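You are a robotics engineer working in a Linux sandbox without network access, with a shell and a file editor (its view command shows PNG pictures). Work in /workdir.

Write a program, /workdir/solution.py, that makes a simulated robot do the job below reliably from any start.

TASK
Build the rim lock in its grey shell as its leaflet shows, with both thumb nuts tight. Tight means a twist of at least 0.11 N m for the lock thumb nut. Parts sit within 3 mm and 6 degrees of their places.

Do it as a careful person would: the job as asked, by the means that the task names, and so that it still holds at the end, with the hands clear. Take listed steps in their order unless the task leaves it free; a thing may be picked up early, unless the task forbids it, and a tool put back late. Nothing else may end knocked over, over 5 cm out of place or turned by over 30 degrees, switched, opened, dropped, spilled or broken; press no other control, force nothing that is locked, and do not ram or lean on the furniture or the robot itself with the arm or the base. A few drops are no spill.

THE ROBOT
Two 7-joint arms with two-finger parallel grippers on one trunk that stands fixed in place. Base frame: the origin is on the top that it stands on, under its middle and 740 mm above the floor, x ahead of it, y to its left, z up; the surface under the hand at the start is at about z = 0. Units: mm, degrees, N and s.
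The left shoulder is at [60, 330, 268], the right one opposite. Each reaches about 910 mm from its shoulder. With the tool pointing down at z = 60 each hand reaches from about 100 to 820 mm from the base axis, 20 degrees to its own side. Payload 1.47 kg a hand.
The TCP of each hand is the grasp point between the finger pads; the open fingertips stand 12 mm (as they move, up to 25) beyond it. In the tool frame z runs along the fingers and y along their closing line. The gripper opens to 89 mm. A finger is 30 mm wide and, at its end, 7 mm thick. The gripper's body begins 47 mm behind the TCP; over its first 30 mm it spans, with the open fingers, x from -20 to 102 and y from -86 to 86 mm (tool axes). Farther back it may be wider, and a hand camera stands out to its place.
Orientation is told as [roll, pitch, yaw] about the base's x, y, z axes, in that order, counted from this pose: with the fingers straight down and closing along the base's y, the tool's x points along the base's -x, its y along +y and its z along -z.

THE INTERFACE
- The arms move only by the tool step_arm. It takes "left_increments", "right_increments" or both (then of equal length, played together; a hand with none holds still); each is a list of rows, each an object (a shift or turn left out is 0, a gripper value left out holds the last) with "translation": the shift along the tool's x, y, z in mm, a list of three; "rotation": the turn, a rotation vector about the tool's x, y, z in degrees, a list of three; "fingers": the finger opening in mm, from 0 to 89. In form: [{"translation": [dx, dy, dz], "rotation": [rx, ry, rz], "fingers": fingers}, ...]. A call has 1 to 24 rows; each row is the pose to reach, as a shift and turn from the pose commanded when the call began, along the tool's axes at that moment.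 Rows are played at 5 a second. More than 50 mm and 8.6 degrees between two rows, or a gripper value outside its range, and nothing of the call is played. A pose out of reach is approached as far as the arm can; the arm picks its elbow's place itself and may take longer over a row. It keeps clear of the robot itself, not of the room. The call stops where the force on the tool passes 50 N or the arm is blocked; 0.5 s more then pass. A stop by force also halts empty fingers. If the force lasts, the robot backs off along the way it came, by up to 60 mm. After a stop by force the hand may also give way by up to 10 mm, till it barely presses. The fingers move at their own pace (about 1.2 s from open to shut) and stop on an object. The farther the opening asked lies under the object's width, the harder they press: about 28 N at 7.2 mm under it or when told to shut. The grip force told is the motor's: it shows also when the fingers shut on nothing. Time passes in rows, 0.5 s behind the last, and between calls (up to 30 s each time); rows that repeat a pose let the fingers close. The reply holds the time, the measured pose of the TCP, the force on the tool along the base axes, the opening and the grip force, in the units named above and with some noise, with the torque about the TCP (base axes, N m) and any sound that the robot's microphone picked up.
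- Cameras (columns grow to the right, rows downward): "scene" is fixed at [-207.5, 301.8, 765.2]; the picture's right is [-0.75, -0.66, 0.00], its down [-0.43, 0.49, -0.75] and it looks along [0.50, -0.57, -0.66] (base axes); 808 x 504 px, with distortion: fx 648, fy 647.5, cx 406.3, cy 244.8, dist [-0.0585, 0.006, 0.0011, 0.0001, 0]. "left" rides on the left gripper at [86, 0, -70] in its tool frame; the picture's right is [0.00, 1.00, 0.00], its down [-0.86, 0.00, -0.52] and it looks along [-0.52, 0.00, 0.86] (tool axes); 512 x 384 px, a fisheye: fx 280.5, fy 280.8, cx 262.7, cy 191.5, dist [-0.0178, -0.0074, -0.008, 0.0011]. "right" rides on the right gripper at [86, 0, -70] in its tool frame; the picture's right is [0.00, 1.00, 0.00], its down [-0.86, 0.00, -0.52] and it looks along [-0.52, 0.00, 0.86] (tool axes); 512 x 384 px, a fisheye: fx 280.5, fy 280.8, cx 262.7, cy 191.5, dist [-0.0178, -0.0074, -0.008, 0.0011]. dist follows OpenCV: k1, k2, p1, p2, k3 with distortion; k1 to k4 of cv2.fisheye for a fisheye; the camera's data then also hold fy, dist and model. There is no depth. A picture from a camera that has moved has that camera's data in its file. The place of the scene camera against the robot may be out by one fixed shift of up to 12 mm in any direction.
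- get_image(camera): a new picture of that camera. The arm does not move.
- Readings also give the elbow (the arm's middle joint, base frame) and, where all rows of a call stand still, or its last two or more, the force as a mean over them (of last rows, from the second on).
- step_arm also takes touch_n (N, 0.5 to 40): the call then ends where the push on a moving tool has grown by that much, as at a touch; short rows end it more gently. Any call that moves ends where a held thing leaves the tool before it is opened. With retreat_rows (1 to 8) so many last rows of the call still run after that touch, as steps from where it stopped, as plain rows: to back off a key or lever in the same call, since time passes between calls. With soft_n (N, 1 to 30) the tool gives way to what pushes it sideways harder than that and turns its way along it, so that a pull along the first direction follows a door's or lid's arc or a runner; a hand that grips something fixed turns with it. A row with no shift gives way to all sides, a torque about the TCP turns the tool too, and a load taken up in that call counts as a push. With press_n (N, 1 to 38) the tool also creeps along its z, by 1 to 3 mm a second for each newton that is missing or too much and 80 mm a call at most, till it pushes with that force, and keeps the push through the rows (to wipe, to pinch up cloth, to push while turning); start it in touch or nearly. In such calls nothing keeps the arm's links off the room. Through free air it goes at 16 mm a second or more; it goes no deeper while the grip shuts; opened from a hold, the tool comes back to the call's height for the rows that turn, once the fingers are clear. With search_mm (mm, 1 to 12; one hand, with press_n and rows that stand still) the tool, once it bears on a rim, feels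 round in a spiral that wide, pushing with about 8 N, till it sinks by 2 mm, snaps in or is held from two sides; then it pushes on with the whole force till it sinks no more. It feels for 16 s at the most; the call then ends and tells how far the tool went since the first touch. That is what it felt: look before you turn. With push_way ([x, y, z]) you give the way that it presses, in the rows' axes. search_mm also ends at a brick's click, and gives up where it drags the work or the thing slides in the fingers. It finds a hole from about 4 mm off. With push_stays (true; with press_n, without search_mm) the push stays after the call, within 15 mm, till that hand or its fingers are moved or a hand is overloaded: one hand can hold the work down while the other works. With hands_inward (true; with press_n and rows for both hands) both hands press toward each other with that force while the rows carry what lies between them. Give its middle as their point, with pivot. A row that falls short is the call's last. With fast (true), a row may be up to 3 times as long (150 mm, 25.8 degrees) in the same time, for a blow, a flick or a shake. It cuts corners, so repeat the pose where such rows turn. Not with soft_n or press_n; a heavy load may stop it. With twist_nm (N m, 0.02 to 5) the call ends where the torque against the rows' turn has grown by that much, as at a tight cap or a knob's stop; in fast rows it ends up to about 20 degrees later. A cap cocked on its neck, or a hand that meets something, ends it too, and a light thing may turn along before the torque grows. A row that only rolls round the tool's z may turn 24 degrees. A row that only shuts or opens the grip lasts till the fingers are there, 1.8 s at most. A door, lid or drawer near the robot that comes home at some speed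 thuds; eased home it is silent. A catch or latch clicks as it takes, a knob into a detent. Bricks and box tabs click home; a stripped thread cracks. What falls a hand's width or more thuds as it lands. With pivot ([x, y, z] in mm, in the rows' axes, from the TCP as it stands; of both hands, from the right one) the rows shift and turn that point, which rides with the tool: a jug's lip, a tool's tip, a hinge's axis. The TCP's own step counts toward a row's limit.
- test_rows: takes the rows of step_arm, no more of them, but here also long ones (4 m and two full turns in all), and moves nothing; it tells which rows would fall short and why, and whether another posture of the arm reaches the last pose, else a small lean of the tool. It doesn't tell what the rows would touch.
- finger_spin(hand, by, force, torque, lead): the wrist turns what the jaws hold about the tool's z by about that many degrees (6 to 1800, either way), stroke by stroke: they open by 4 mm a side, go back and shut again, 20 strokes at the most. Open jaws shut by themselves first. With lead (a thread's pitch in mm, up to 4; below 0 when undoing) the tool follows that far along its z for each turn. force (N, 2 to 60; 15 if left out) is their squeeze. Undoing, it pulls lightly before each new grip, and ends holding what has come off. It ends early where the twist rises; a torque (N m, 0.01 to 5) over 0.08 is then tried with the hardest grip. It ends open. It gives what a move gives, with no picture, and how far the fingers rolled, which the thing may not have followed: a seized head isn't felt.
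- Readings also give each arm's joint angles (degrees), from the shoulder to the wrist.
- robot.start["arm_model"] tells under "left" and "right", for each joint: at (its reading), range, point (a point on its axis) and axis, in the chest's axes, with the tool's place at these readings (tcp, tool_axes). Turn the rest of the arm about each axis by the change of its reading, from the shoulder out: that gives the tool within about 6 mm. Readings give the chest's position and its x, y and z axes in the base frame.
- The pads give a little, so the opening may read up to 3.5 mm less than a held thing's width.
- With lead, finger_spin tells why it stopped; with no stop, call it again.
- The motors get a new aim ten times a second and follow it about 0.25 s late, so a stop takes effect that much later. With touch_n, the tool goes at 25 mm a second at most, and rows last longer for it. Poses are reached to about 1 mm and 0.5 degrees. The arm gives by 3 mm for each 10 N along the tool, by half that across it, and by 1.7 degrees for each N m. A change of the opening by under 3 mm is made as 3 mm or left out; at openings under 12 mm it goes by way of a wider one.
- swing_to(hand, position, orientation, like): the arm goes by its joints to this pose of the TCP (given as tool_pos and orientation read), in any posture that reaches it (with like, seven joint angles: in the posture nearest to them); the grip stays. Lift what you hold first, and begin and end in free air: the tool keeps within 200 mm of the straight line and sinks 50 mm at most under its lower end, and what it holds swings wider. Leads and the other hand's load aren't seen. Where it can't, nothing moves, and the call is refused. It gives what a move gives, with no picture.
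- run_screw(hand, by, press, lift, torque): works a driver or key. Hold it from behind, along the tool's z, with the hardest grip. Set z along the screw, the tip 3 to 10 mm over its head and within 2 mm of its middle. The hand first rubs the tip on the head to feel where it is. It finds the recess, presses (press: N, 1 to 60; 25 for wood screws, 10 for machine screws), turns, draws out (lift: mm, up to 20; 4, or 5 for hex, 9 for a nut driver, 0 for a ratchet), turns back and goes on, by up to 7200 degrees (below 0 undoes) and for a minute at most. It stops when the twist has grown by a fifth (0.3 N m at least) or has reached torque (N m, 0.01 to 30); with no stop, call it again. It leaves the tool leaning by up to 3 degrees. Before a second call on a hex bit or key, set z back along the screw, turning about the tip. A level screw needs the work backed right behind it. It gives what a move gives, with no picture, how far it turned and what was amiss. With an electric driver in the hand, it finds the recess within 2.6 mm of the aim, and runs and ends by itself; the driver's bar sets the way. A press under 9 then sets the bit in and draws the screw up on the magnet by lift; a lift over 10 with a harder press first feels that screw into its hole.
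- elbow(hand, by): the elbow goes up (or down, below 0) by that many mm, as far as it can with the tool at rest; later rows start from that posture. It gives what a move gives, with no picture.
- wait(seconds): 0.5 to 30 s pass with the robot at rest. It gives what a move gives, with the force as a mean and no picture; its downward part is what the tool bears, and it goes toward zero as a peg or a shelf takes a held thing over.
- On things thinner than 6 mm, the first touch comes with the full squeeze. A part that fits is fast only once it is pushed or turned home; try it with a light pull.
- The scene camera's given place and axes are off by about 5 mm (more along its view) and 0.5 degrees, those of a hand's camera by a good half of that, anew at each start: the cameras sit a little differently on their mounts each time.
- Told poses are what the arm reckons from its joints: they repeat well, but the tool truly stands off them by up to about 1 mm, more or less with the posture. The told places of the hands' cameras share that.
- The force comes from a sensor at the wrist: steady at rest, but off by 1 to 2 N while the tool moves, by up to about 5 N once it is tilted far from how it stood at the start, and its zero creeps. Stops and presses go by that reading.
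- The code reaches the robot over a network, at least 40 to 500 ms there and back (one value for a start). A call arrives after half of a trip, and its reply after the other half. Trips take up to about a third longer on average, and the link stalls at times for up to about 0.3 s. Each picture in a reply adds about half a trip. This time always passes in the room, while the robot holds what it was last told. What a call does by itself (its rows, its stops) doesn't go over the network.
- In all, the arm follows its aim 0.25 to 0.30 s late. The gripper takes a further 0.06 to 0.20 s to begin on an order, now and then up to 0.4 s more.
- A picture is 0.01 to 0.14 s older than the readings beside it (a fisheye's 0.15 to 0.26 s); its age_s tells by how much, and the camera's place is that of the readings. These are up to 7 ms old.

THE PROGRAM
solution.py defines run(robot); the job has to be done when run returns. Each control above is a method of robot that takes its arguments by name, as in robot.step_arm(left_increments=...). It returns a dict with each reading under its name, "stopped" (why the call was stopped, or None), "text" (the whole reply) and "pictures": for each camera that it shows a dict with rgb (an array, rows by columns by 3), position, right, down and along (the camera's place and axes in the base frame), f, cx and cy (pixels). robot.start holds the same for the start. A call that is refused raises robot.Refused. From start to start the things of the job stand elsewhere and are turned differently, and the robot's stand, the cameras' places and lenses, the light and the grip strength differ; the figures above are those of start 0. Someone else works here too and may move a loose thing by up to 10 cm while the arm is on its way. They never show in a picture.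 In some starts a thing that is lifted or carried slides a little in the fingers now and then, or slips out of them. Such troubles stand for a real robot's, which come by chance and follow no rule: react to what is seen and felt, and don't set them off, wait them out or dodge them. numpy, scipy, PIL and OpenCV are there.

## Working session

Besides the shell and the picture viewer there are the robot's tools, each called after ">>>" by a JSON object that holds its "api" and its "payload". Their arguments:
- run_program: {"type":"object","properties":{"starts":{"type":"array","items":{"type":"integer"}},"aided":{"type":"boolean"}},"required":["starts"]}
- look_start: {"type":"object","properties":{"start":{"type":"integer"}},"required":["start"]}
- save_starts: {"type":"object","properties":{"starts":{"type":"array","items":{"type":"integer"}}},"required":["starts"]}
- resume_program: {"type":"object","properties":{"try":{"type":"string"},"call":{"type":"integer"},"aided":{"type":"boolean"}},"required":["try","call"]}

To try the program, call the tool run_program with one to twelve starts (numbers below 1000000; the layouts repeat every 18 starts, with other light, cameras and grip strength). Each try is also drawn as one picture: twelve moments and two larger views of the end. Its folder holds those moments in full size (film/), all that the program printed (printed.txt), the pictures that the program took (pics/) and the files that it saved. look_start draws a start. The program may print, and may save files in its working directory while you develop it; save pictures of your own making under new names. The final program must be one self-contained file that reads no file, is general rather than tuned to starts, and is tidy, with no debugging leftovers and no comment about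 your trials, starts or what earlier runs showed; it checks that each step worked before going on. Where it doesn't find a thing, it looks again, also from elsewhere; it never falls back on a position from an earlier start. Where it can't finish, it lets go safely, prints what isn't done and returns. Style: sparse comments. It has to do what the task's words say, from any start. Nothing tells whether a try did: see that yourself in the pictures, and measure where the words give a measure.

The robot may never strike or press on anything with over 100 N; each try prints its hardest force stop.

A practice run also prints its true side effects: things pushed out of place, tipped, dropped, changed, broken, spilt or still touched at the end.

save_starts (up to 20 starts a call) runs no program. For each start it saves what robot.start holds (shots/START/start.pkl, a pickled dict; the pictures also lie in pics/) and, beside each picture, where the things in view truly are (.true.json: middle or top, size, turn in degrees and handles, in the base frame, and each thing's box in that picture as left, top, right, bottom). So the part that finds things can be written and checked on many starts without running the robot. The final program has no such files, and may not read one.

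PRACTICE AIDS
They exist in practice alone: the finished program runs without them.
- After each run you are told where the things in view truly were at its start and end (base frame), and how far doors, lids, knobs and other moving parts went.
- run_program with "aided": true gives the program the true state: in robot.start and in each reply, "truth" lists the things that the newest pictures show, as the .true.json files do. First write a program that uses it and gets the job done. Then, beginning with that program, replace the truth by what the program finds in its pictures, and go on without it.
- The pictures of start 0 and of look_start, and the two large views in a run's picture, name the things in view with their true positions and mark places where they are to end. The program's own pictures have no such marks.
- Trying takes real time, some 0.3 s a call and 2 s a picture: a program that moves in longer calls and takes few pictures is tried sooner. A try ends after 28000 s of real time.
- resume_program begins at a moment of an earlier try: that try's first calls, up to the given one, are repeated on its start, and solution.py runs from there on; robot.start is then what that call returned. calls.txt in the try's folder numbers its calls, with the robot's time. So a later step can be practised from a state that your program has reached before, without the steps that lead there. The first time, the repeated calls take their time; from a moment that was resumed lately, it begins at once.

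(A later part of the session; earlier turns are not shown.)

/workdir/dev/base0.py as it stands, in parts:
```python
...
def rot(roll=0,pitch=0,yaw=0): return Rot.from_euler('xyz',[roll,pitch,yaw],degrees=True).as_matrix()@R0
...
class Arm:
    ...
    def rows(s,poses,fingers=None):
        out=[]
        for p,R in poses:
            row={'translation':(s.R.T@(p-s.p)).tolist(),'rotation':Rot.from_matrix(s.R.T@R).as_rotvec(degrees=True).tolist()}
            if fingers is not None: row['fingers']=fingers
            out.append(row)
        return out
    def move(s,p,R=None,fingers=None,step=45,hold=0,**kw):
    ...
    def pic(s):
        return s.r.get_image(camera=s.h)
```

View /workdir/v/a.png

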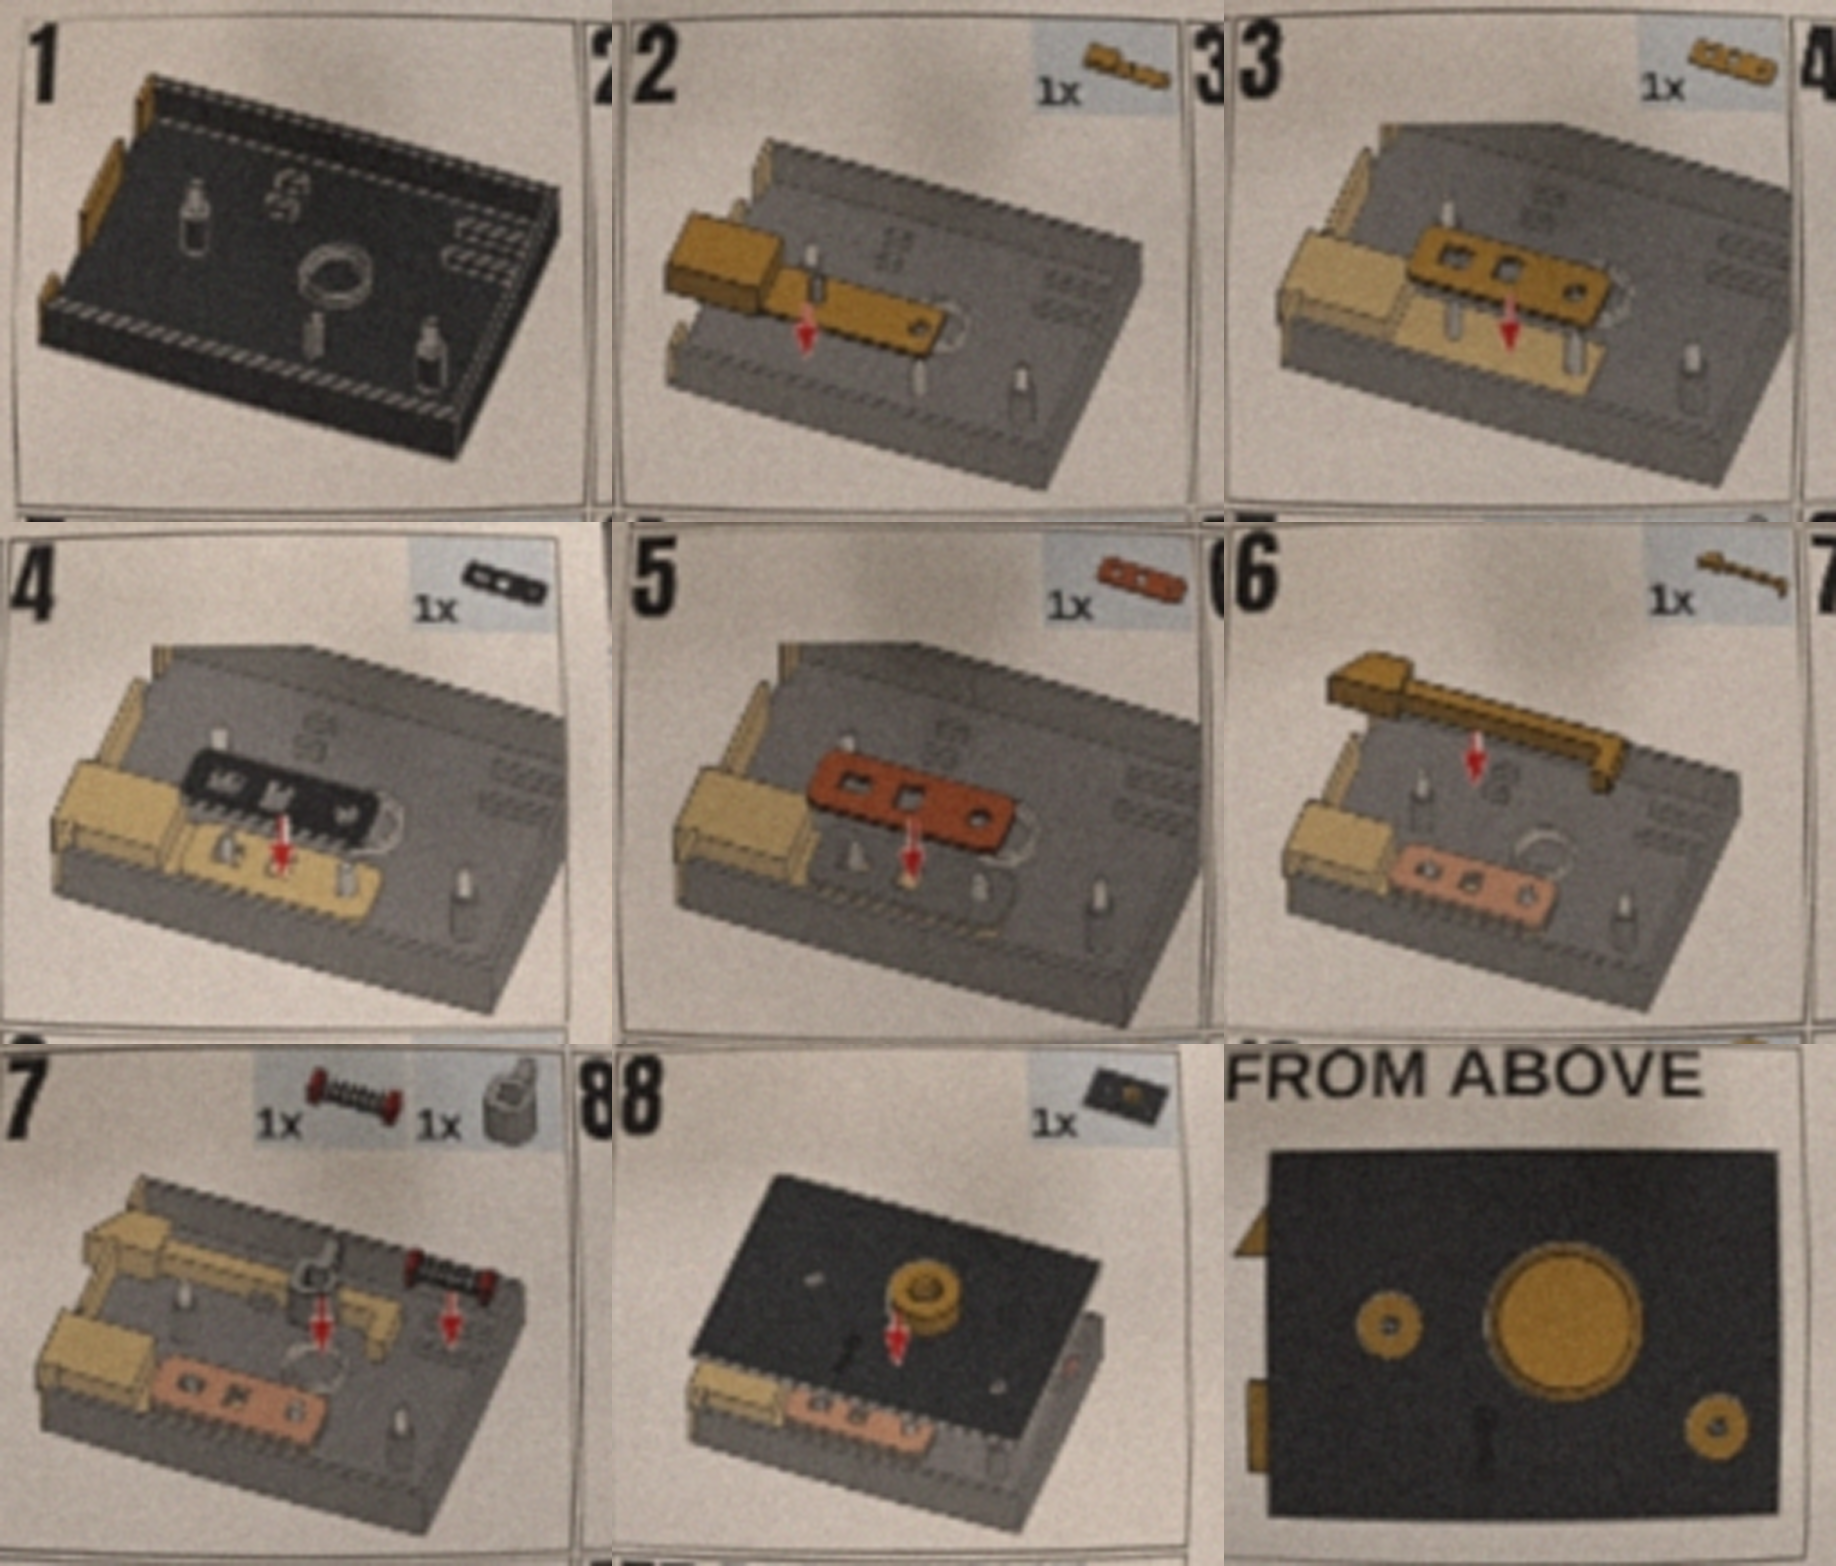

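View /workdir/v/b.png

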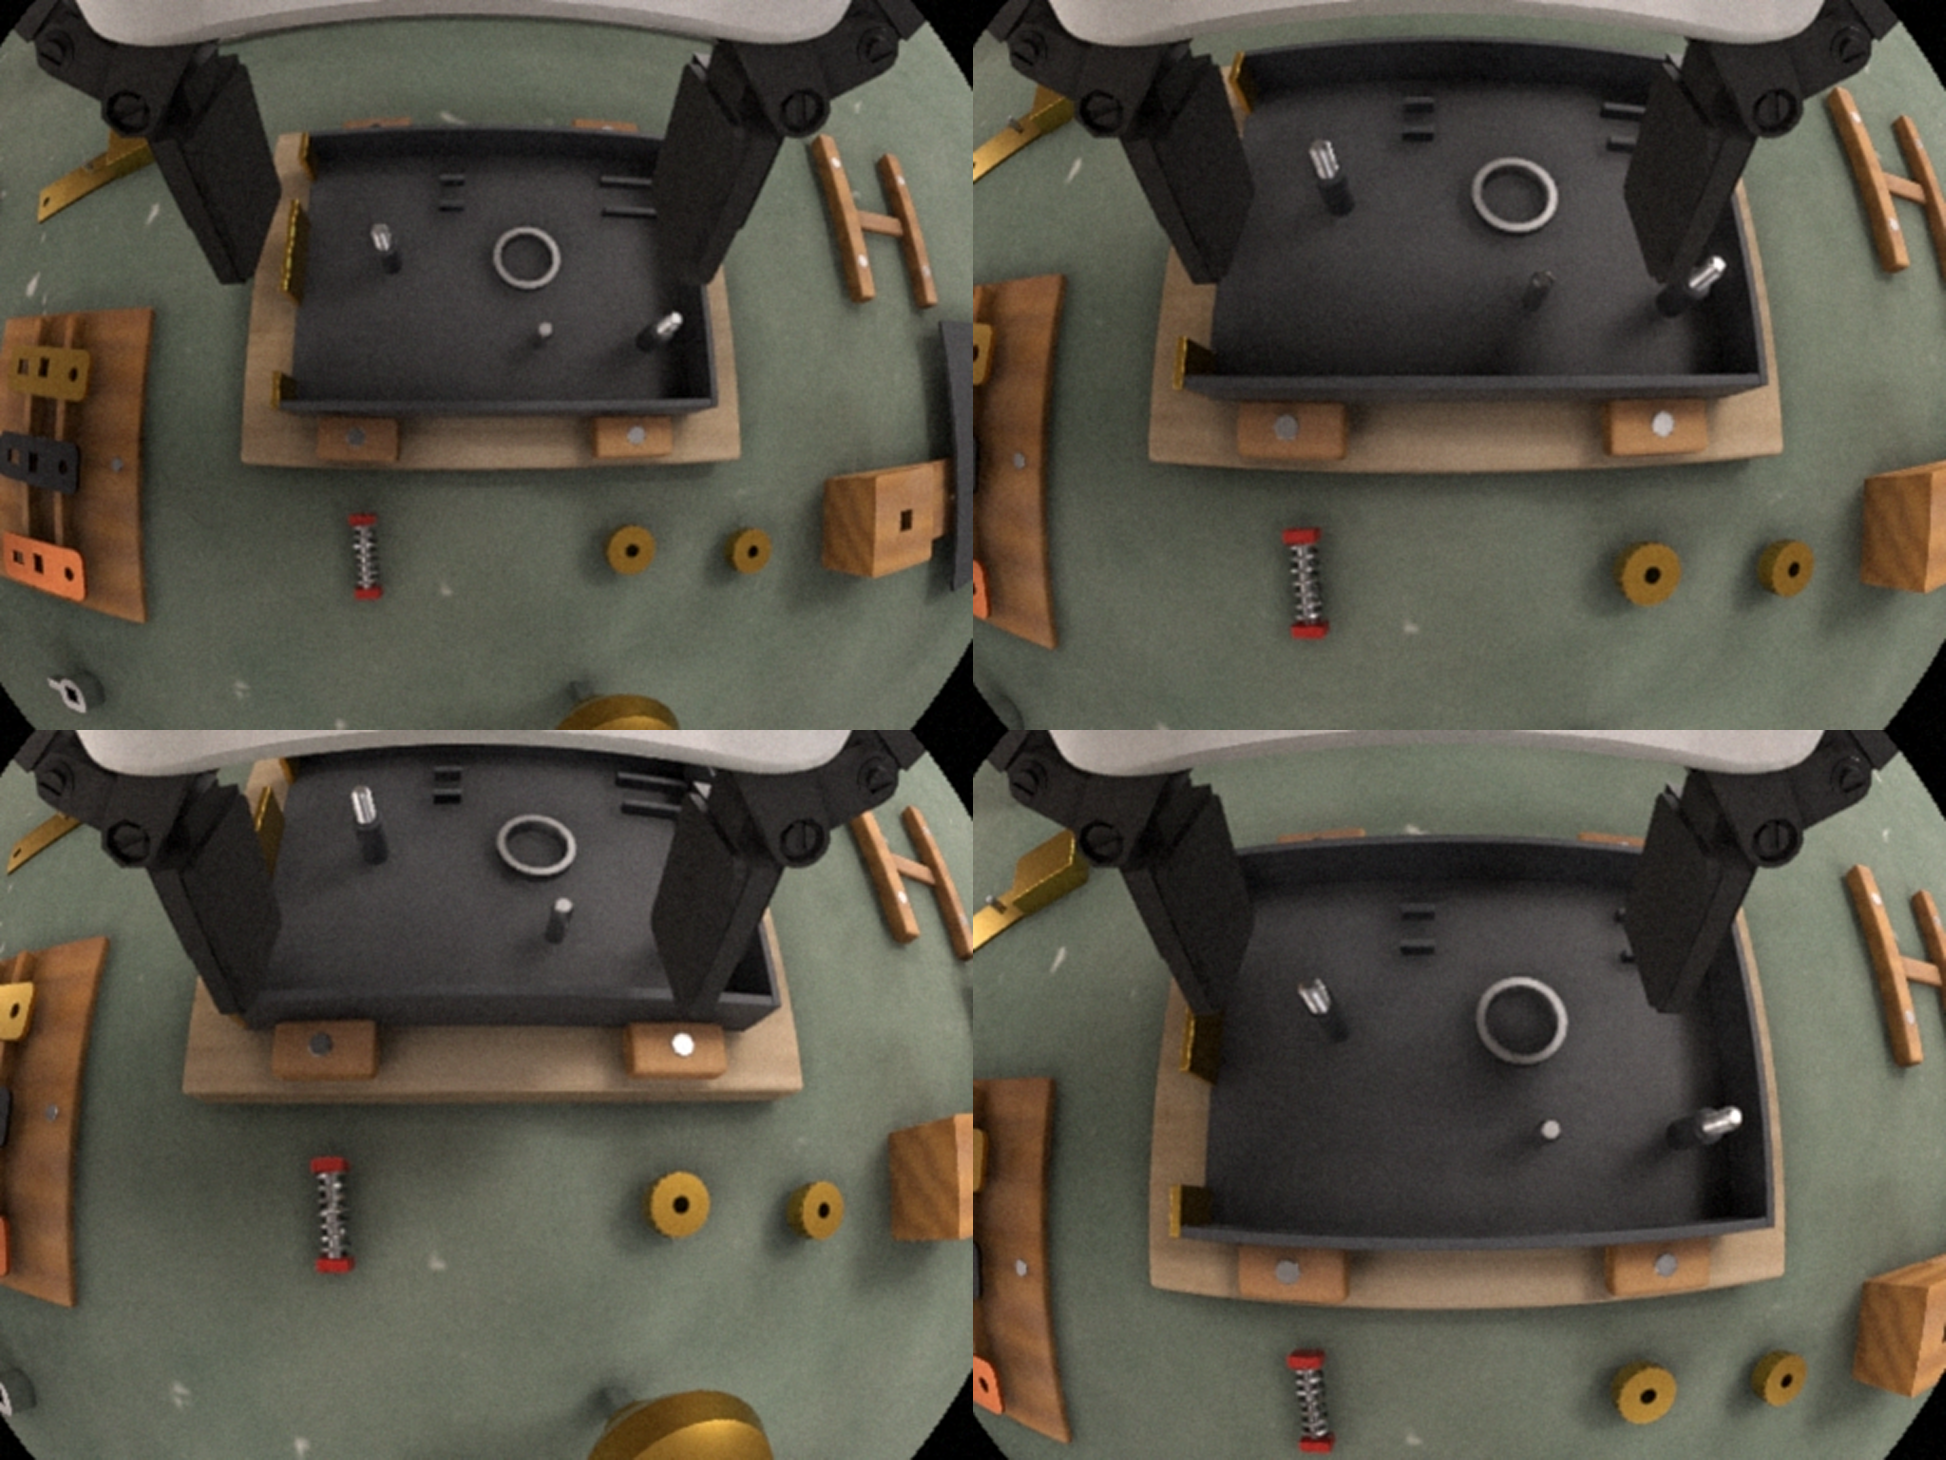

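```bash
cd /workdir; cat >> dev/base0.py <<'EOF'
CAMP=np.array([86.,0,-70])
def goyaw(A,p,yaw,pitch=0,roll=0):
    """turn by way of the given (unwrapped) yaw"""
    y0=getattr(A,'yaw',0.); n=max(1,int(np.ceil(abs(yaw-y0)/100))); p0=A.p.copy(); p=np.array(p,float)
    for k in range(1,n+1):
        r=A.move(p0+(p-p0)*k/n,rot(roll,pitch,y0+(yaw-y0)*k/n),hold=1 if k==n else 0)
    A.yaw=yaw
    return r
LOG=[]
def snap(A,tag):
    r=A.pic(); pic=r['pictures'][A.h]
    LOG.append(dict(tag=tag,hand=A.h,pic=pic,p=np.array(A.last[A.h+'_tool_pos']),R=rot(*A.last[A.h+'_orientation']),w=A.last[A.h+'_gripper_width'],q=A.last[A.h+'_joint angles'],truth=r.get('truth')))
    return r
def view(A,c,yaw,z,back,tag,pitch=0):
    d=np.array([np.cos(np.radians(yaw)),np.sin(np.radians(yaw)),0])
    p=np.array([c[0],c[1],z])+d*back
    r=goyaw(A,p,yaw,pitch)
    print(tag,yaw,(np.array(r[A.h+'_tool_pos'])-p).round(1),r[A.h+'_joint angles'],r.get(A.h+" joints allow a turn about the tool's z of"))
    snap(A,tag)
EOF
cat dev/base0.py > solution.py; cat >> solution.py <<'EOF'
def run(robot):
    import os; print(os.getcwd()); print(robot.start['truth'][:2]); t0=time.time()
    A=Arm(robot,'right'); L=Arm(robot,'left')
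    L.move([350,300,350])
    r=robot.test_rows(right_increments=A.rows([(np.array([105,-408,20.]),rot())])); print(r)
    r=robot.test_rows(right_increments=A.rows([(np.array([340,-250,100.]),rot(0,0,90)),(np.array([340,-250,100.]),rot(0,0,-90))])); print(r)
    A.move([340,-255,200])
    c=(338,-255)
    for yaw in (0,45,90,135,180,225,270):
        view(A,c,yaw,110,45,'shell',10)
        view(A,c,yaw,75,10,'shell',0)
    A.move([340,-255,200])
    for tag,c,z in [('lever',(267,-28),50),('dead',(433,-25),45),('latch',(383,102),45),('foll',(146,-34),50),('spring',(240,-199),65),('cover',(290,-562),90)]:
        A.move([A.p[0],A.p[1],180]); A.move([c[0],c[1],180])
        ys=[0,60,120,180,240] 
        if A.yaw>120: ys=ys[::-1]
        if tag=='foll': ys=[y for y in ys if y>0]
        for yaw in ys: view(A,c,yaw,z,30,tag)
    A.move([A.p[0],A.p[1],200])
    pickle.dump(LOG,open('log.pkl','wb'))
    print('real',time.time()-t0)
EOF
```

```text
(no output)
```

>>> {"api": "run_program", "payload": {"starts": [0], "aided": true}}

```text
start 0: the program ran to its end; ended at 121 s after 104 calls; force stops 2, the hardest at 68 N; side effects: none; picture: runs/004_start0/film.png
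truly, at the start (base frame, mm): dead bolt middle [433.0, -25.0, 9.0], turned 108.0 degrees; brass lock lever middle [311.0, -31.0, 18.0], turned -94.0 degrees; black lock lever middle [267.0, -28.0, 18.0], turned -93.0 degrees; copper lock lever middle [215.0, -30.0, 18.0], turned -90.0 degrees; latch bolt middle [383.0, 102.0, 9.0], turned -177.0 degrees; lock follower middle [146.0, -34.0, 10.0], turned 1.0 degrees; latch spring middle [240.0, -199.0, 5.0], turned -176.0 degrees; lock cover middle [264.0, -562.0, 15.0], turned 2.0 degrees; door knob middle [178.0, -286.0, 38.0], turned -8.0 degrees; lock thumb nut middle [235.0, -358.0, 7.0], turned -152.0 degrees; lock thumb nut middle [242.0, -303.0, 7.0], turned -34.0 degrees; rim lock leaflet middle [616.0, -192.0, 133.0], turned -90.0 degrees; brass cover plate middle [390.0, 315.0, 20.0], turned -90.0 degrees
truly, at the end (base frame, mm): dead bolt middle [452.0, -14.0, 9.0], turned 116.0 degrees; brass lock lever middle [311.0, -31.0, 18.0], turned -94.0 degrees; black lock lever middle [267.0, -28.0, 18.0], turned -93.0 degrees; copper lock lever middle [215.0, -30.0, 18.0], turned -90.0 degrees; latch bolt middle [305.0, 86.0, 9.0], turned -162.0 degrees; lock follower middle [146.0, -34.0, 10.0], turned 1.0 degrees; latch spring middle [240.0, -199.0, 5.0], turned -176.0 degrees; lock cover middle [264.0, -562.0, 15.0], turned 2.0 degrees; door knob middle [178.0, -286.0, 38.0], turned -8.0 degrees; lock thumb nut middle [235.0, -358.0, 7.0], turned -152.0 degrees; lock thumb nut middle [242.0, -303.0, 7.0], turned -34.0 degrees; brass cover plate middle [390.0, 315.0, 20.0], turned -90.0 degrees; yellow dimmer knob middle [225.0, 286.0, 17.0], turned -90.0 degrees; blue dimmer knob middle [225.0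, 338.0, 17.0], turned -90.0 degrees; black dimmer knob middle [225.0, 390.0, 17.0], turned -90.0 degrees; switch panel leaflet middle [619.0, 530.0, 133.0], turned -90.0 degrees
175.6] [0.0, -360.0]
STOP stopped in row 4 (right hand): the force on the tool passed its limit at 68 N (the readings are from after the stop); the commanded pose is now the measured one
dead 0 [-10.6  31.1 -23. ] [103.8, 65.4, -74.4, 112.7, 71.5, 66.3, 169.4] [0.0, -360.0]
dead 60 [-1.8 -1.1 -0.8] [104.2, 58.4, -74.1, 114.8, 65.5, 64.3, 119.4] [60.0, -360.0]
dead 120 [-2.3 -0.4 -0.8] [107.4, 49.2, -70.4, 120.4, 58.9, 56.8, 63.6] [110.0, -270.0]
dead 180 [-1.6 -0.8 -0.3] [106.6, 37.7, -66.4, 127.7, 49.9, 47.6, 6.5] [170.0, -210.0]
dead 240 [-2.  -0.3 -0.7] [96.4, 28.6, -58.1, 130.2, 39.1, 40.6, -49.9] [240.0, -140.0]
latch 240 [-1.4 -0.6 -0.7] [103.0, 37.1, -53.5, 117.2, 41.9, 46.8, -35.6] [180.0, -210.0]
latch 180 [-1.5 -0.8 -0.2] [110.9, 45.8, -61.5, 113.3, 51.4, 53.7, 22.5] [110.0, -270.0]
latch 120 [-2.  -0.6  0.1] [110.4, 56.2, -66.7, 104.8, 59.4, 62.7, 80.4] [50.0, -330.0]
latch 60 [-1.7 -0.9 -0.1] [107.4, 63.5, -71.4, 99.7, 65.2, 69.1, 136.7] [40.0, -360.0]
latch 0 [-5.7  7.3 -0.1] [108.8, 69.9, -77.8, 101.3, 72.1, 74.8, 175.5] [0.0, -360.0]
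STOP stopped in row 7 (right hand): the force on the tool passed its limit at 60 N (the readings are from after the stop); the commanded pose is now the measured one
foll 60 [253.4 139.4 -37.5] [105.0, 71.8, -72.7, 96.3, 73.4, 71.1, 143.6] [30.0, -360.0]
foll 120 [-0.9  0.8 -1.3] [119.8, -6.5, -44.0, 157.5, -9.3, 27.2, 144.5] [30.0, -360.0]
foll 180 [-1.2  0.7 -1.8] [123.6, -13.8, -49.0, 162.3, -21.3, 28.4, 94.5] [90.0, -300.0]
foll 240 [-0.7  0.5 -2.4] [125.9, -23.2, -59.4, 165.2, -37.8, 33.0, 41.8] [150.0, -240.0]
spring 240 [-1.6 -0.  -2.8] [79.2, -74.6, -68.4, 176.8, -67.3, 75.8, 16.2] [180.0, -200.0]
spring 180 [-2.   0.5 -3.1] [83.0, -62.9, -61.9, 177.3, -60.2, 64.0, 80.4] [120.0, -270.0]
spring 120 [-1.3  0.1 -3.1] [86.6, -45.9, -57.3, 172.9, -51.7, 50.1, 138.6] [90.0, -330.0]
spring 60 [-1.1 -0.1 -3. ] [63.3, -27.5, -31.3, 171.4, -24.0, 35.3, 175.5] [40.0, -360.0]
spring 0 [-2.7  2.8 -3.3] [-10.8, -36.9, 54.7, 170.0, 46.0, 43.7, 175.0] [0.0, -360.0]
cover 0 [33.5  9.5 -4.2] [-61.3, -4.9, 24.4, 148.3, 3.5, 36.6, 134.3] [40.0, -310.0]
cover 60 [31.1  7.3 -4.5] [-53.4, -10.2, 18.4, 154.0, 5.0, 36.0, 74.8] [140.0, -260.0]
cover 120 [31.5  4.6 -4.2] [-49.1, -14.3, 10.5, 158.1, 4.3, 36.3, 11.8] [210.0, -200.0]
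cover 180 [34.   3.4 -4. ] [-42.7, -12.2, -1.6, 156.3, -0.9, 36.3, -49.4] [270.0, -130.0]
cover 240 [36.9  4.7 -4.4] [-35.8, -6.5, -9.4, 150.6, -2.2, 36.2, -109.4] [290.0, -60.0]
real 116.92662954330444
```

```bash
cd /workdir; ls runs runs/004*
```

```text
runs:
002_start1
003_start0
004_start0

runs/004_start0:
calls.txt
film
film.png
log.pkl
pics
printed.txt
solution.py
```

```bash
cd /workdir; head -c 5000 runs/004_start0/printed.txt
```

```text
/workdir/runs/004_start0
[{'name': 'dead bolt', 'centre': [433.0, -25.0, 9.0], 'size': [107.0, 28.0, 17.0], 'yaw': 108.0, 'tilt': 0, 'foot_top_z': [0.0, 17.0]}, {'name': 'brass lock lever', 'centre': [311.0, -31.0, 18.0], 'size': [66.0, 24.0, 3.0], 'yaw': -94.0, 'tilt': 0, 'foot_top_z': [16.0, 19.0]}]
{'stopped': None, 'text': "right hand would fall short: row 1 (row 1: the arm would meet the robot's body; short by 139.0 mm and 0.0 degrees; no clear posture reaches the last pose from here)", 'right hand would fall short': "row 1 (row 1: the arm would meet the robot's body; short by 139.0 mm and 0.0 degrees; no clear posture reaches the last pose from here)", 'truth': [{'name': 'dead bolt', 'centre': [433.0, -25.0, 9.0], 'size': [107.0, 28.0, 17.0], 'yaw': 108.0, 'tilt': 0, 'foot_top_z': [0.0, 17.0]}, {'name': 'brass lock lever', 'centre': [311.0, -31.0, 18.0], 'size': [66.0, 24.0, 3.0], 'yaw': -94.0, 'tilt': 0, 'foot_top_z': [16.0, 19.0]}, {'name': 'black lock lever', 'centre': [267.0, -28.0, 18.0], 'size': [66.0, 24.0, 3.0], 'yaw': -93.0, 'tilt': 0, 'foot_top_z': [16.0, 19.0]}, {'name': 'copper lock lever', 'centre': [215.0, -30.0, 18.0], 'size': [66.0, 24.0, 3.0], 'yaw': -90.0, 'tilt': 0, 'foot_top_z': [16.0, 19.0]}, {'name': 'latch bolt', 'centre': [383.0, 102.0, 9.0], 'size': [124.0, 26.0, 17.0], 'yaw': -177.0, 'tilt':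 0, 'foot_top_z': [0.0, 17.0]}, {'name': 'lock follower', 'centre': [146.0, -34.0, 10.0], 'size': [18.0, 31.0, 20.0], 'yaw': 1.0, 'tilt': 0, 'foot_top_z': [0.0, 20.0]}, {'name': 'latch spring', 'centre': [240.0, -199.0, 5.0], 'size': [34.0, 10.0, 10.0], 'yaw': -176.0, 'tilt': 0, 'foot_top_z': [0.0, 10.0]}, {'name': 'lock cover', 'centre': [264.0, -562.0, 15.0], 'size': [156.0, 112.0, 16.0], 'yaw': 2.0, 'tilt': 7, 'foot_top_z': [0.0, 30.0]}, {'name': 'door knob', 'centre': [178.0, -286.0, 38.0], 'size': [47.0, 47.0, 75.0], 'yaw': -8.0, 'tilt': 0, 'foot_top_z': [0.0, 75.0]}, {'name': 'lock thumb nut', 'centre': [235.0, -358.0, 7.0], 'size': [19.0, 19.0, 14.0], 'yaw': -152.0, 'tilt': 0, 'foot_top_z': [0.0, 14.0]}, {'name': 'lock thumb nut', 'centre': [242.0, -303.0, 7.0], 'size': [19.0, 19.0, 14.0], 'yaw': -34.0, 'tilt': 0, 'foot_top_z': [0.0, 14.0]}, {'name': 'brass cover plate', 'centre': [390.0, 315.0, 20.0], 'size': [150.0, 150.0, 16.0], 'yaw': -90.0, 'tilt': 0, 'foot_top_z': [12.0, 28.0]}, {'name': 'yellow dimmer knob', 'centre': [225.0, 286.0, 17.0], 'size': [24.0, 24.0, 17.0], 'yaw': -90.0, 'tilt': 0, 'foot_top_z': [8.0, 25.0]}, {'name': 'blue dimmer knob', 'centre': [225.0, 338.0, 17.0], 'size': [24.0, 24.0, 17.0], 'yaw': -90.0, 'tilt': 0, 'foot_top_z': [8.0, 25.0]}, {'name': 'black dimmer knob', 'centre': [225.0, 390.0, 17.0], 'size': [24.0, 24.0, 17.0], 'yaw': -90.0, 'tilt': 0, 'foot_top_z': [8.0, 25.0]}, {'name': 'rim lock leaflet', 'centre': [616.0, -192.0, 133.0], 'size': [420.0, 193.0, 265.0], 'yaw': -90.0, 'tilt': 0, 'foot_top_z': [0.0, 265.0]}], 'pictures': {}}
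{'stopped': None, 'text': "right hand would fall short: row 2 (row 2: the arm would meet the robot's body; short by 0.0 mm and 63.0 degrees; another posture of the arm reaches the last pose)", 'right hand would fall short': "row 2 (row 2: the arm would meet the robot's body; short by 0.0 mm and 63.0 degrees; another posture of the arm reaches the last pose)", 'truth': [{'name': 'dead bolt', 'centre': [433.0, -25.0, 9.0], 'size': [107.0, 28.0, 17.0], 'yaw': 108.0, 'tilt': 0, 'foot_top_z': [0.0, 17.0]}, {'name': 'brass lock lever', 'centre': [311.0, -31.0, 18.0], 'size': [66.0, 24.0, 3.0], 'yaw': -94.0, 'tilt': 0, 'foot_top_z': [16.0, 19.0]}, {'name': 'black lock lever', 'centre': [267.0, -28.0, 18.0], 'size': [66.0, 24.0, 3.0], 'yaw': -93.0, 'tilt': 0, 'foot_top_z': [16.0, 19.0]}, {'name': 'copper lock lever', 'centre': [215.0, -30.0, 18.0], 'size': [66.0, 24.0, 3.0], 'yaw': -90.0, 'tilt': 0, 'foot_top_z': [16.0, 19.0]}, {'name': 'latch bolt', 'centre': [383.0, 102.0, 9.0], 'size': [124.0, 26.0, 17.0], 'yaw': -177.0, 'tilt': 0, 'foot_top_z': [0.0, 17.0]}, {'name': 'lock follower', 'centre': [146.0, -34.0, 10.0], 'size': [18.0, 31.0, 20.0], 'yaw': 1.0, 'tilt': 0, 'foot_top_z': [0.0, 20.0]}, {'name': 'latch spring', 'centre': [240.0, -199.0, 5.0], 'size': [34.0, 10.0, 10.0], 'yaw': -176.0, 'tilt': 0, 'foot_top_z': [0.0, 10.0]}, {'name': 'lock cover', 'centre': [264.0, -562.0, 15.0], 'size': [156.0, 112.0, 16.0], 'yaw': 2.0, 'tilt': 7, 'foot_top_z': [0.0, 30.0]}, {'name': 'door knob', 'centre': [178.0, -286.0, 38.0], 'size': [47.0, 47.0, 75.0], 'yaw': -8.0, 'tilt': 0, 'foot_top_z': [0.0, 75.0]}, {'name': 'lock thumb nut', 'centre': [235.0, -358.0, 7.0], 'size': [19.0, 19.0, 14.0], 'yaw': -152.0, 'tilt': 0, 'foot_top_z': [0.0, 14.0]}, {'name': 'lock thumb nut', 'centre': [242.0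, -303.0, 7.0], 'size': [19.0, 19.0, 14.0], 'yaw': -34.0, 'tilt': 0, 'foot_top_z': [0.0, 14.0]}, {'name': 'brass cover plate', 'centre': [390.0, 315.0, 20.0], 'size': [150.0, 150.0, 16.0], 'yaw': -90.0, 'tilt': 0, 'foot_top_z': [12.0, 28.0]}, {'name': 
```

View /workdir/runs/004_start0/film.png

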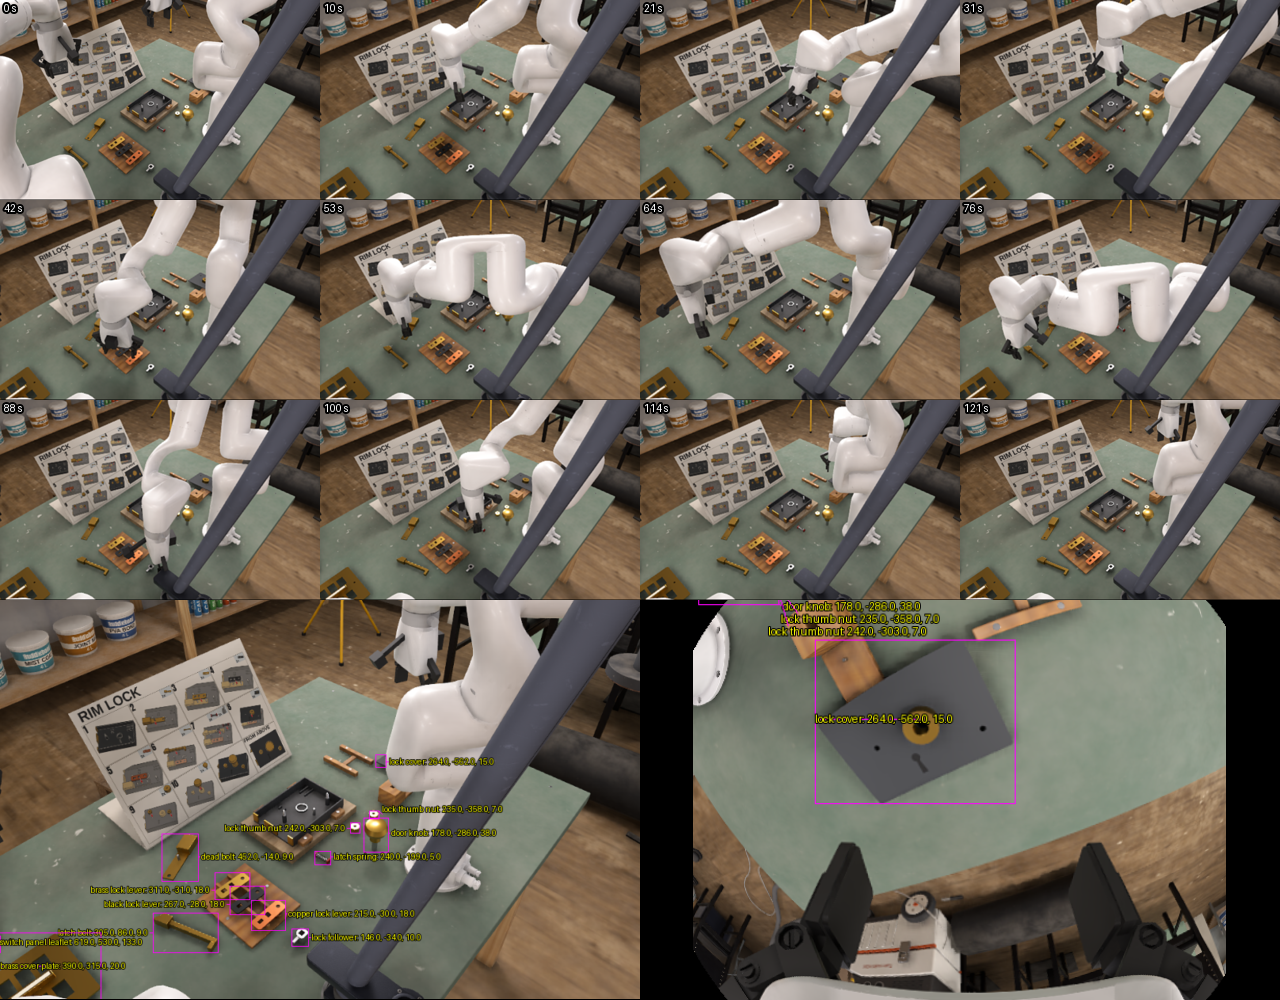

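```bash
cd /workdir; tail -n +5 runs/004_start0/printed.txt | cut -c1-200 | head -24
```

```text
shell 0 [-0.1  0.6  0.6] [-64.1, -30.6, 74.4, 143.6, 34.8, 61.9, 164.1] [30.0, -360.0]
shell 0 [-0.2 -0.4  0.2] [-47.5, -37.2, 68.8, 159.3, 49.1, 48.1, 158.9] [20.0, -360.0]
shell 45 [-0.   0.4  0.1] [-49.9, -28.5, 70.8, 146.0, 26.6, 56.6, 134.2] [60.0, -330.0]
shell 45 [-0.5  0.1  0. ] [-38.4, -29.8, 61.0, 160.6, 40.0, 42.4, 122.1] [70.0, -330.0]
shell 90 [0.1 0.2 0.1] [-28.6, -33.5, 59.8, 155.1, 25.3, 50.6, 97.9] [100.0, -300.0]
shell 90 [-0.2  0.   0. ] [-28.0, -25.7, 50.6, 162.5, 32.4, 39.2, 83.3] [110.0, -330.0]
shell 135 [-0.2  0.5  0.3] [-7.4, -41.9, 44.2, 167.7, 26.0, 45.1, 55.8] [150.0, -300.0]
shell 135 [ 0.2 -0.1  0.4] [-16.6, -23.8, 38.2, 164.5, 24.4, 37.2, 44.4] [160.0, -280.0]
shell 180 [-0.1 -0.2 -0.3] [3.0, -50.4, 25.4, 177.6, 23.5, 42.5, 4.9] [40.0, -240.0]
shell 180 [0.2 0.4 0. ] [-7.7, -22.7, 27.0, 165.9, 17.7, 35.9, 2.9] [200.0, -240.0]
shell 225 [0.2 0.8 0.1] [3.1, -43.7, 4.2, 175.6, 14.0, 41.0, -48.8] [210.0, -180.0]
shell 225 [0.5 0.4 0.4] [1.3, -21.1, 14.8, 166.0, 8.9, 34.9, -37.2] [250.0, -190.0]
shell 270 [0.  0.1 0.3] [7.1, -27.6, -7.6, 164.3, 9.4, 43.3, -96.5] [310.0, -130.0]
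shell 270 [0.  0.5 0.1] [8.3, -19.3, 5.6, 165.1, 3.4, 34.0, -79.0] [300.0, -140.0]
lever 240 [-0.2  0.2  0.3] [15.0, -5.4, 41.6, 156.2, 7.6, 27.9, -10.3] [220.0, -160.0]
lever 180 [0.  0.8 0.5] [12.1, -2.4, 48.2, 153.3, 3.3, 28.3, 57.2] [120.0, -230.0]
lever 120 [-0.1  0.9  0.6] [13.9, 4.7, 45.0, 147.1, -6.6, 29.9, 124.4] [50.0, -340.0]
lever 60 [0.2 0.5 0.6] [59.9, 5.6, -3.9, 144.2, 0.7, 30.2, 175.4] [0.0, -350.0]
lever 0 [-2.1  5.   0.9] [139.3, 58.7, -87.4, 140.0, 70.1, 64.9, 175.6] [0.0, -360.0]
STOP stopped in row 4 (right hand): the force on the tool passed its limit at 68 N (the readings are from after the stop); the commanded pose is now the measured one
dead 0 [-10.6  31.1 -23. ] [103.8, 65.4, -74.4, 112.7, 71.5, 66.3, 169.4] [0.0, -360.0]
dead 60 [-1.8 -1.1 -0.8] [104.2, 58.4, -74.1, 114.8, 65.5, 64.3, 119.4] [60.0, -360.0]
dead 120 [-2.3 -0.4 -0.8] [107.4, 49.2, -70.4, 120.4, 58.9, 56.8, 63.6] [110.0, -270.0]
dead 180 [-1.6 -0.8 -0.3] [106.6, 37.7, -66.4, 127.7, 49.9, 47.6, 6.5] [170.0, -210.0]
```

```bash
cd /workdir
cat > dev/geo.py <<'EOF'
import numpy as np, cv2, pickle
from scipy.spatial.transform import Rotation as Rot
def camR(pic): return np.stack([pic['right'],pic['down'],pic['along']],1)
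def project(pic,P,dc=None):
    R=camR(pic); t=np.array(pic['position'],float)
    if dc is not None:
        t=t+R@dc[:3]; R=R@Rot.from_rotvec(dc[3:6]).as_matrix()
    q=(P-t)@R
    r=np.hypot(q[...,0],q[...,1]); th=np.arctan2(r,q[...,2]); k=pic['dist']; t2=th*th
    td=th*(1+t2*(k[0]+t2*(k[1]+t2*(k[2]+t2*k[3]))))
    s=td/np.maximum(r,1e-9)
    return np.stack([pic['cx']+pic['f']*s*q[...,0],pic['cy']+pic['fy']*s*q[...,1]],-1)
def ortho(pic,c,yaw,z,hw,hh,res=0.2,dc=None):
    u=np.arange(-hw,hw,res)+res/2; v=-(np.arange(-hh,hh,res)+res/2)
    U,V=np.meshgrid(u,v); a=np.radians(yaw)
    P=np.stack([c[0]+U*np.cos(a)-V*np.sin(a),c[1]+U*np.sin(a)+V*np.cos(a),np.full_like(U,z)],-1)
    uv=project(pic,P,dc).astype(np.float32)
    return cv2.remap(pic['rgb'],uv[...,0],uv[...,1],cv2.INTER_CUBIC)
def grid(im,hw,hh,res,step=10):
    im=im.copy()
    for x in range(-int(hw//step)*step,int(hw)+1,step):
        X=int((x+hw)/res); cv2.line(im,(X,0),(X,8),(255,255,0),1); cv2.putText(im,str(x),(X-8,20),0,0.35,(255,255,0),1)
        for y in range(-int(hh//step)*step,int(hh)+1,step):
            Y=int((hh-y)/res); cv2.circle(im,(X,Y),1,(0,255,255),-1)
    for y in range(-int(hh//step)*step,int(hh)+1,step):
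        Y=int((hh-y)/res); cv2.putText(im,str(y),(2,Y+4),0,0.35,(255,255,0),1)
    return im
def save(n,im,g=1.0):
    if g!=1: im=(255*(im/255.)**g).astype(np.uint8)
    cv2.imwrite('/workdir/v/'+n+'.png',np.ascontiguousarray(im[...,::-1]))
def tile(ims,n):
    h=max(i.shape[0] for i in ims); w=max(i.shape[1] for i in ims)
    ims=[np.pad(i,((0,h-i.shape[0]),(0,w-i.shape[1]),(0,0))) for i in ims]
    while len(ims)%n: ims.append(np.zeros_like(ims[0]))
    return np.vstack([np.hstack(ims[i:i+n]) for i in range(0,len(ims),n)])
EOF
python3 -c "
import sys; sys.path.insert(0,'dev')
from geo import *
L=pickle.load(open('runs/004_start0/log.pkl','rb'))
S=[l for l in L if l['tag']=='shell']
save('a',tile([s['pic']['rgb'] for s in S[:12]],4),0.7)
"
```

```text
(no output)
```

View /workdir/v/a.png

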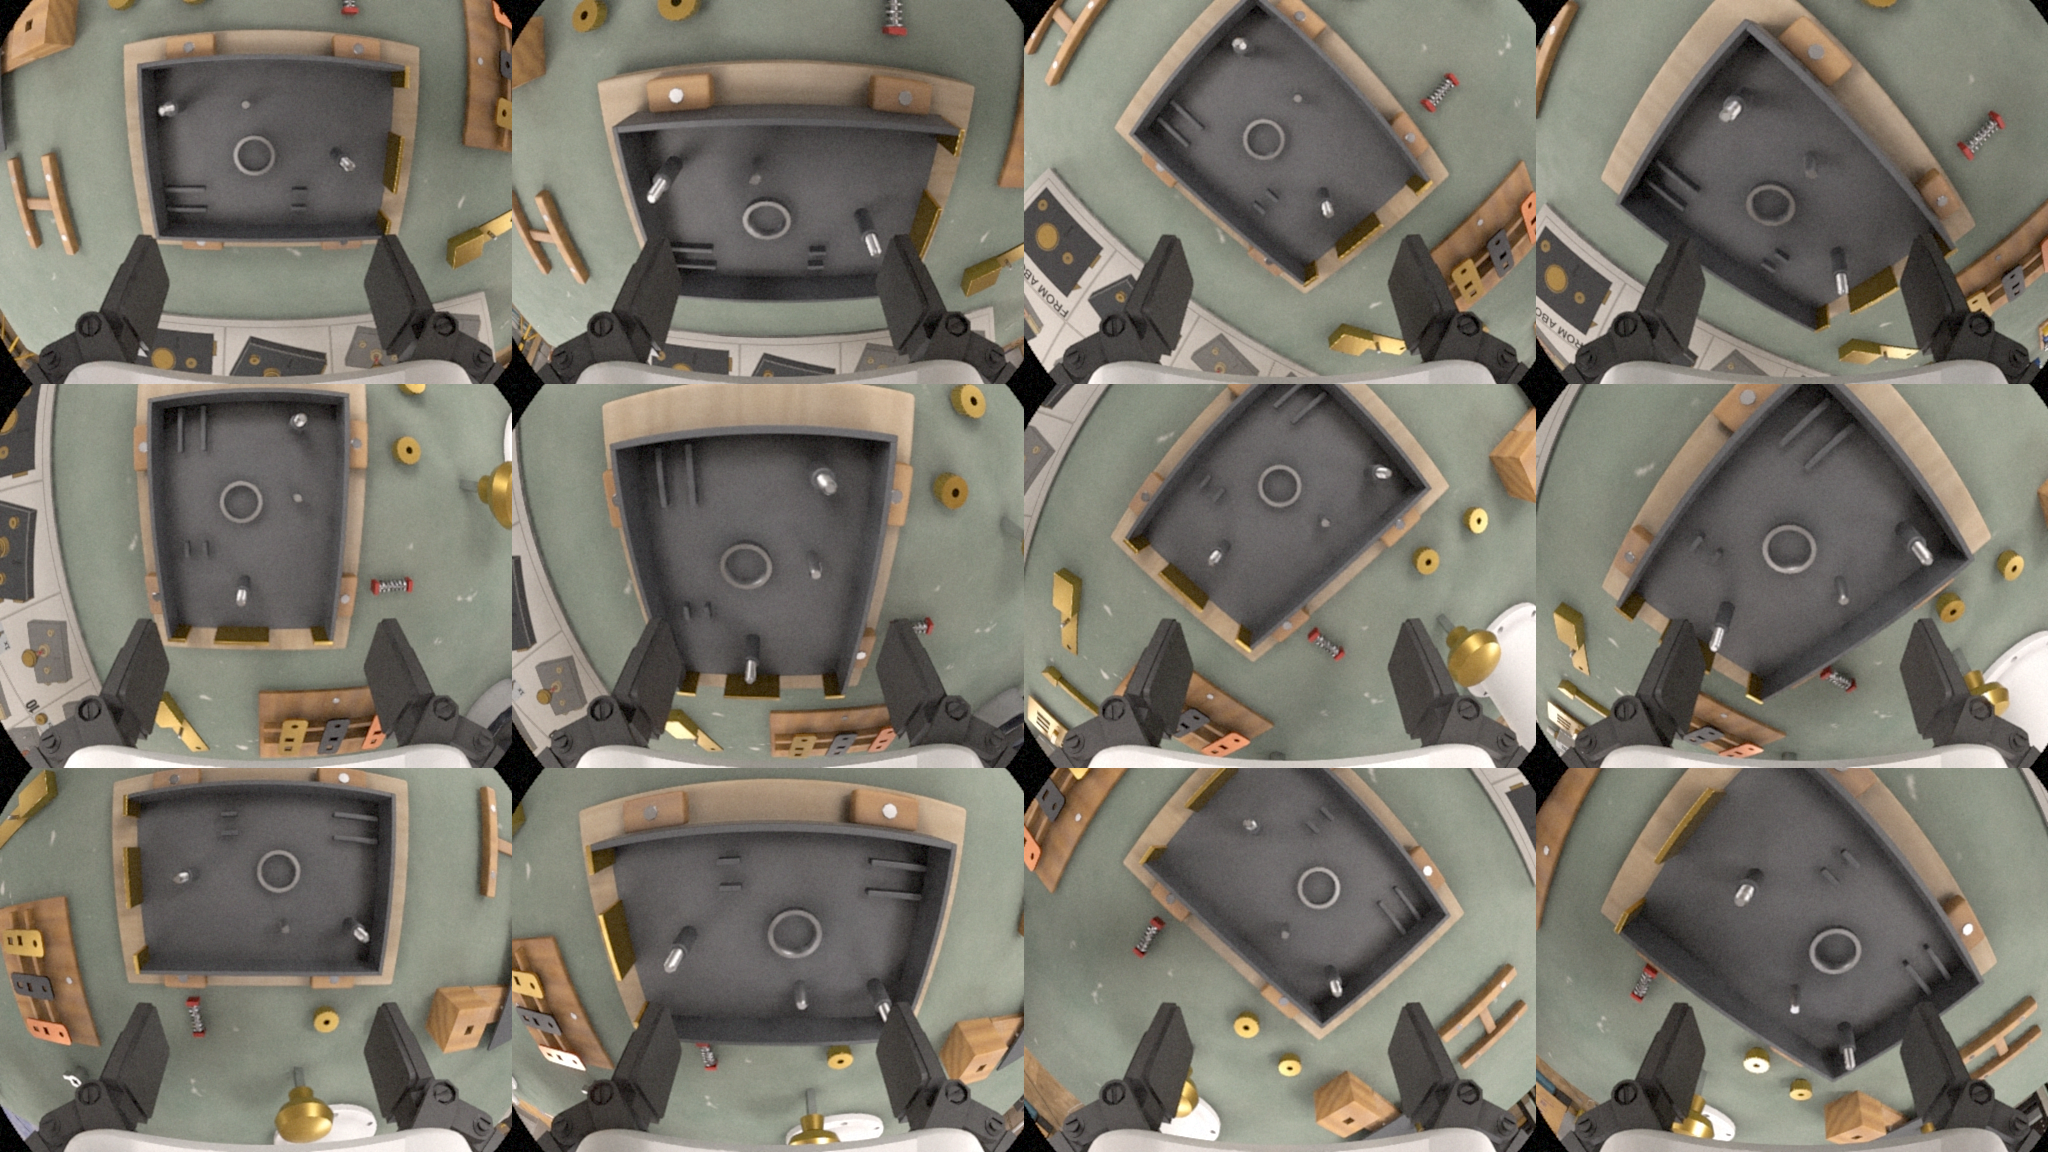

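```bash
cd /workdir; cat > dev/tri.py <<'EOF'
from geo import *
from scipy.optimize import least_squares
L=pickle.load(open('/workdir/runs/004_start0/log.pkl','rb'))
S=[l for l in L if l['tag']=='shell']
pts={'ring':[(254,156),(767,219),(1264,139),(1771,204),(241,501),(746,566),(1280,486),(1789,548),(279,871),(795,933),(1319,888),(1836,950)],
'c1':[(138,65),(615,126),(1749,19),(349,394),(897,435),(1426,488),(1971,557),(383,974),(1322,1028),(1833,1080)],
'c2':[(1130,133),(1617,203),(149,400),(611,446),(394,793),(954,846),(1450,916),(1984,982)],
'pin':[(246,105),(755,179),(1298,98),(298,498),(816,573),(1325,523),(1843,598),(802,1002),(1795,1010)],
'stud1':[(350,166),(874,251),(1328,213),(1842,289),(242,600),(750,678),(1213,560),(1716,647),(179,877),(672,967),(1248,824),(1742,901)],
'stud2':[(164,110),(652,198),(1238,45),(1728,114),(299,421),(828,487),(1385,472),(1925,558),(364,937),(887,1014),(1337,992),(1851,1063)],
'b1':[(124,44),(599,82),(914,394),(1447,486),(1990,527),(393,984),(1321,1039)],
'b2':[(419,47),(974,87),(1448,174),(1975,231),(347,647),(1253,661),(127,983)],
'b3':[(1116,127),(1602,180),(604,403),(407,781),(965,809),(1464,912),(1998,957)],
'b4':[(1304,293),(160,646),(1111,537),(1602,587),(112,784),(580,812),(1124,863),(1601,912)],
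'nail1':[(192,48),(676,95),(1300,16),(1817,52),(356,443),(896,496),(1399,523)],
'nail2':[(358,49),(906,97),(1410,137),(1942,200),(345,599),(861,656),(1289,625)],
}
names=list(pts)
def res(x):
    r=[]
    for i,n in enumerate(names):
        for u,v in pts[n]:
            k=(v//384)*4+u//512
            r+=list(project(S[k]['pic'],x[6+3*i:9+3*i],x[:6])-(u%512,v%384))
    return np.r_[r,x[:3]/5,x[3:6]/0.01]
x=least_squares(res,np.r_[np.zeros(6),np.tile([338,-255,25.],len(names))],loss='soft_l1')
print(x.x[:3],np.degrees(x.x[3:6]),np.std(x.fun))
for i,n in enumerate(names): print(n,x.x[6+3*i:9+3*i].round(2))
np.save('/workdir/dev/dc0.npy',x.x[:6])
EOF
cd dev; python3 tri.py
```

```text
[-1.52071331  2.15249557  0.74909256] [-0.18690496 -0.28703181 -0.07393049] 23.864665469904793
ring [ 354.1  -260.96   25.59]
c1 [ 293.95 -326.95   40.4 ]
c2 [ 405.31 -326.09   42.26]
pin [ 321.83 -264.89   39.26]
stud1 [ 352.67 -209.01   53.44]
stud2 [ 322.32 -306.85   53.04]
b1 [ 275.09 -349.95   15.38]
b2 [ 275.32 -149.02   17.74]
b3 [ 425.51 -349.43   16.04]
b4 [ 424.33 -146.88   15.08]
nail1 [ 285.69 -299.06   28.82]
nail2 [ 285.33 -198.56   28.98]
```

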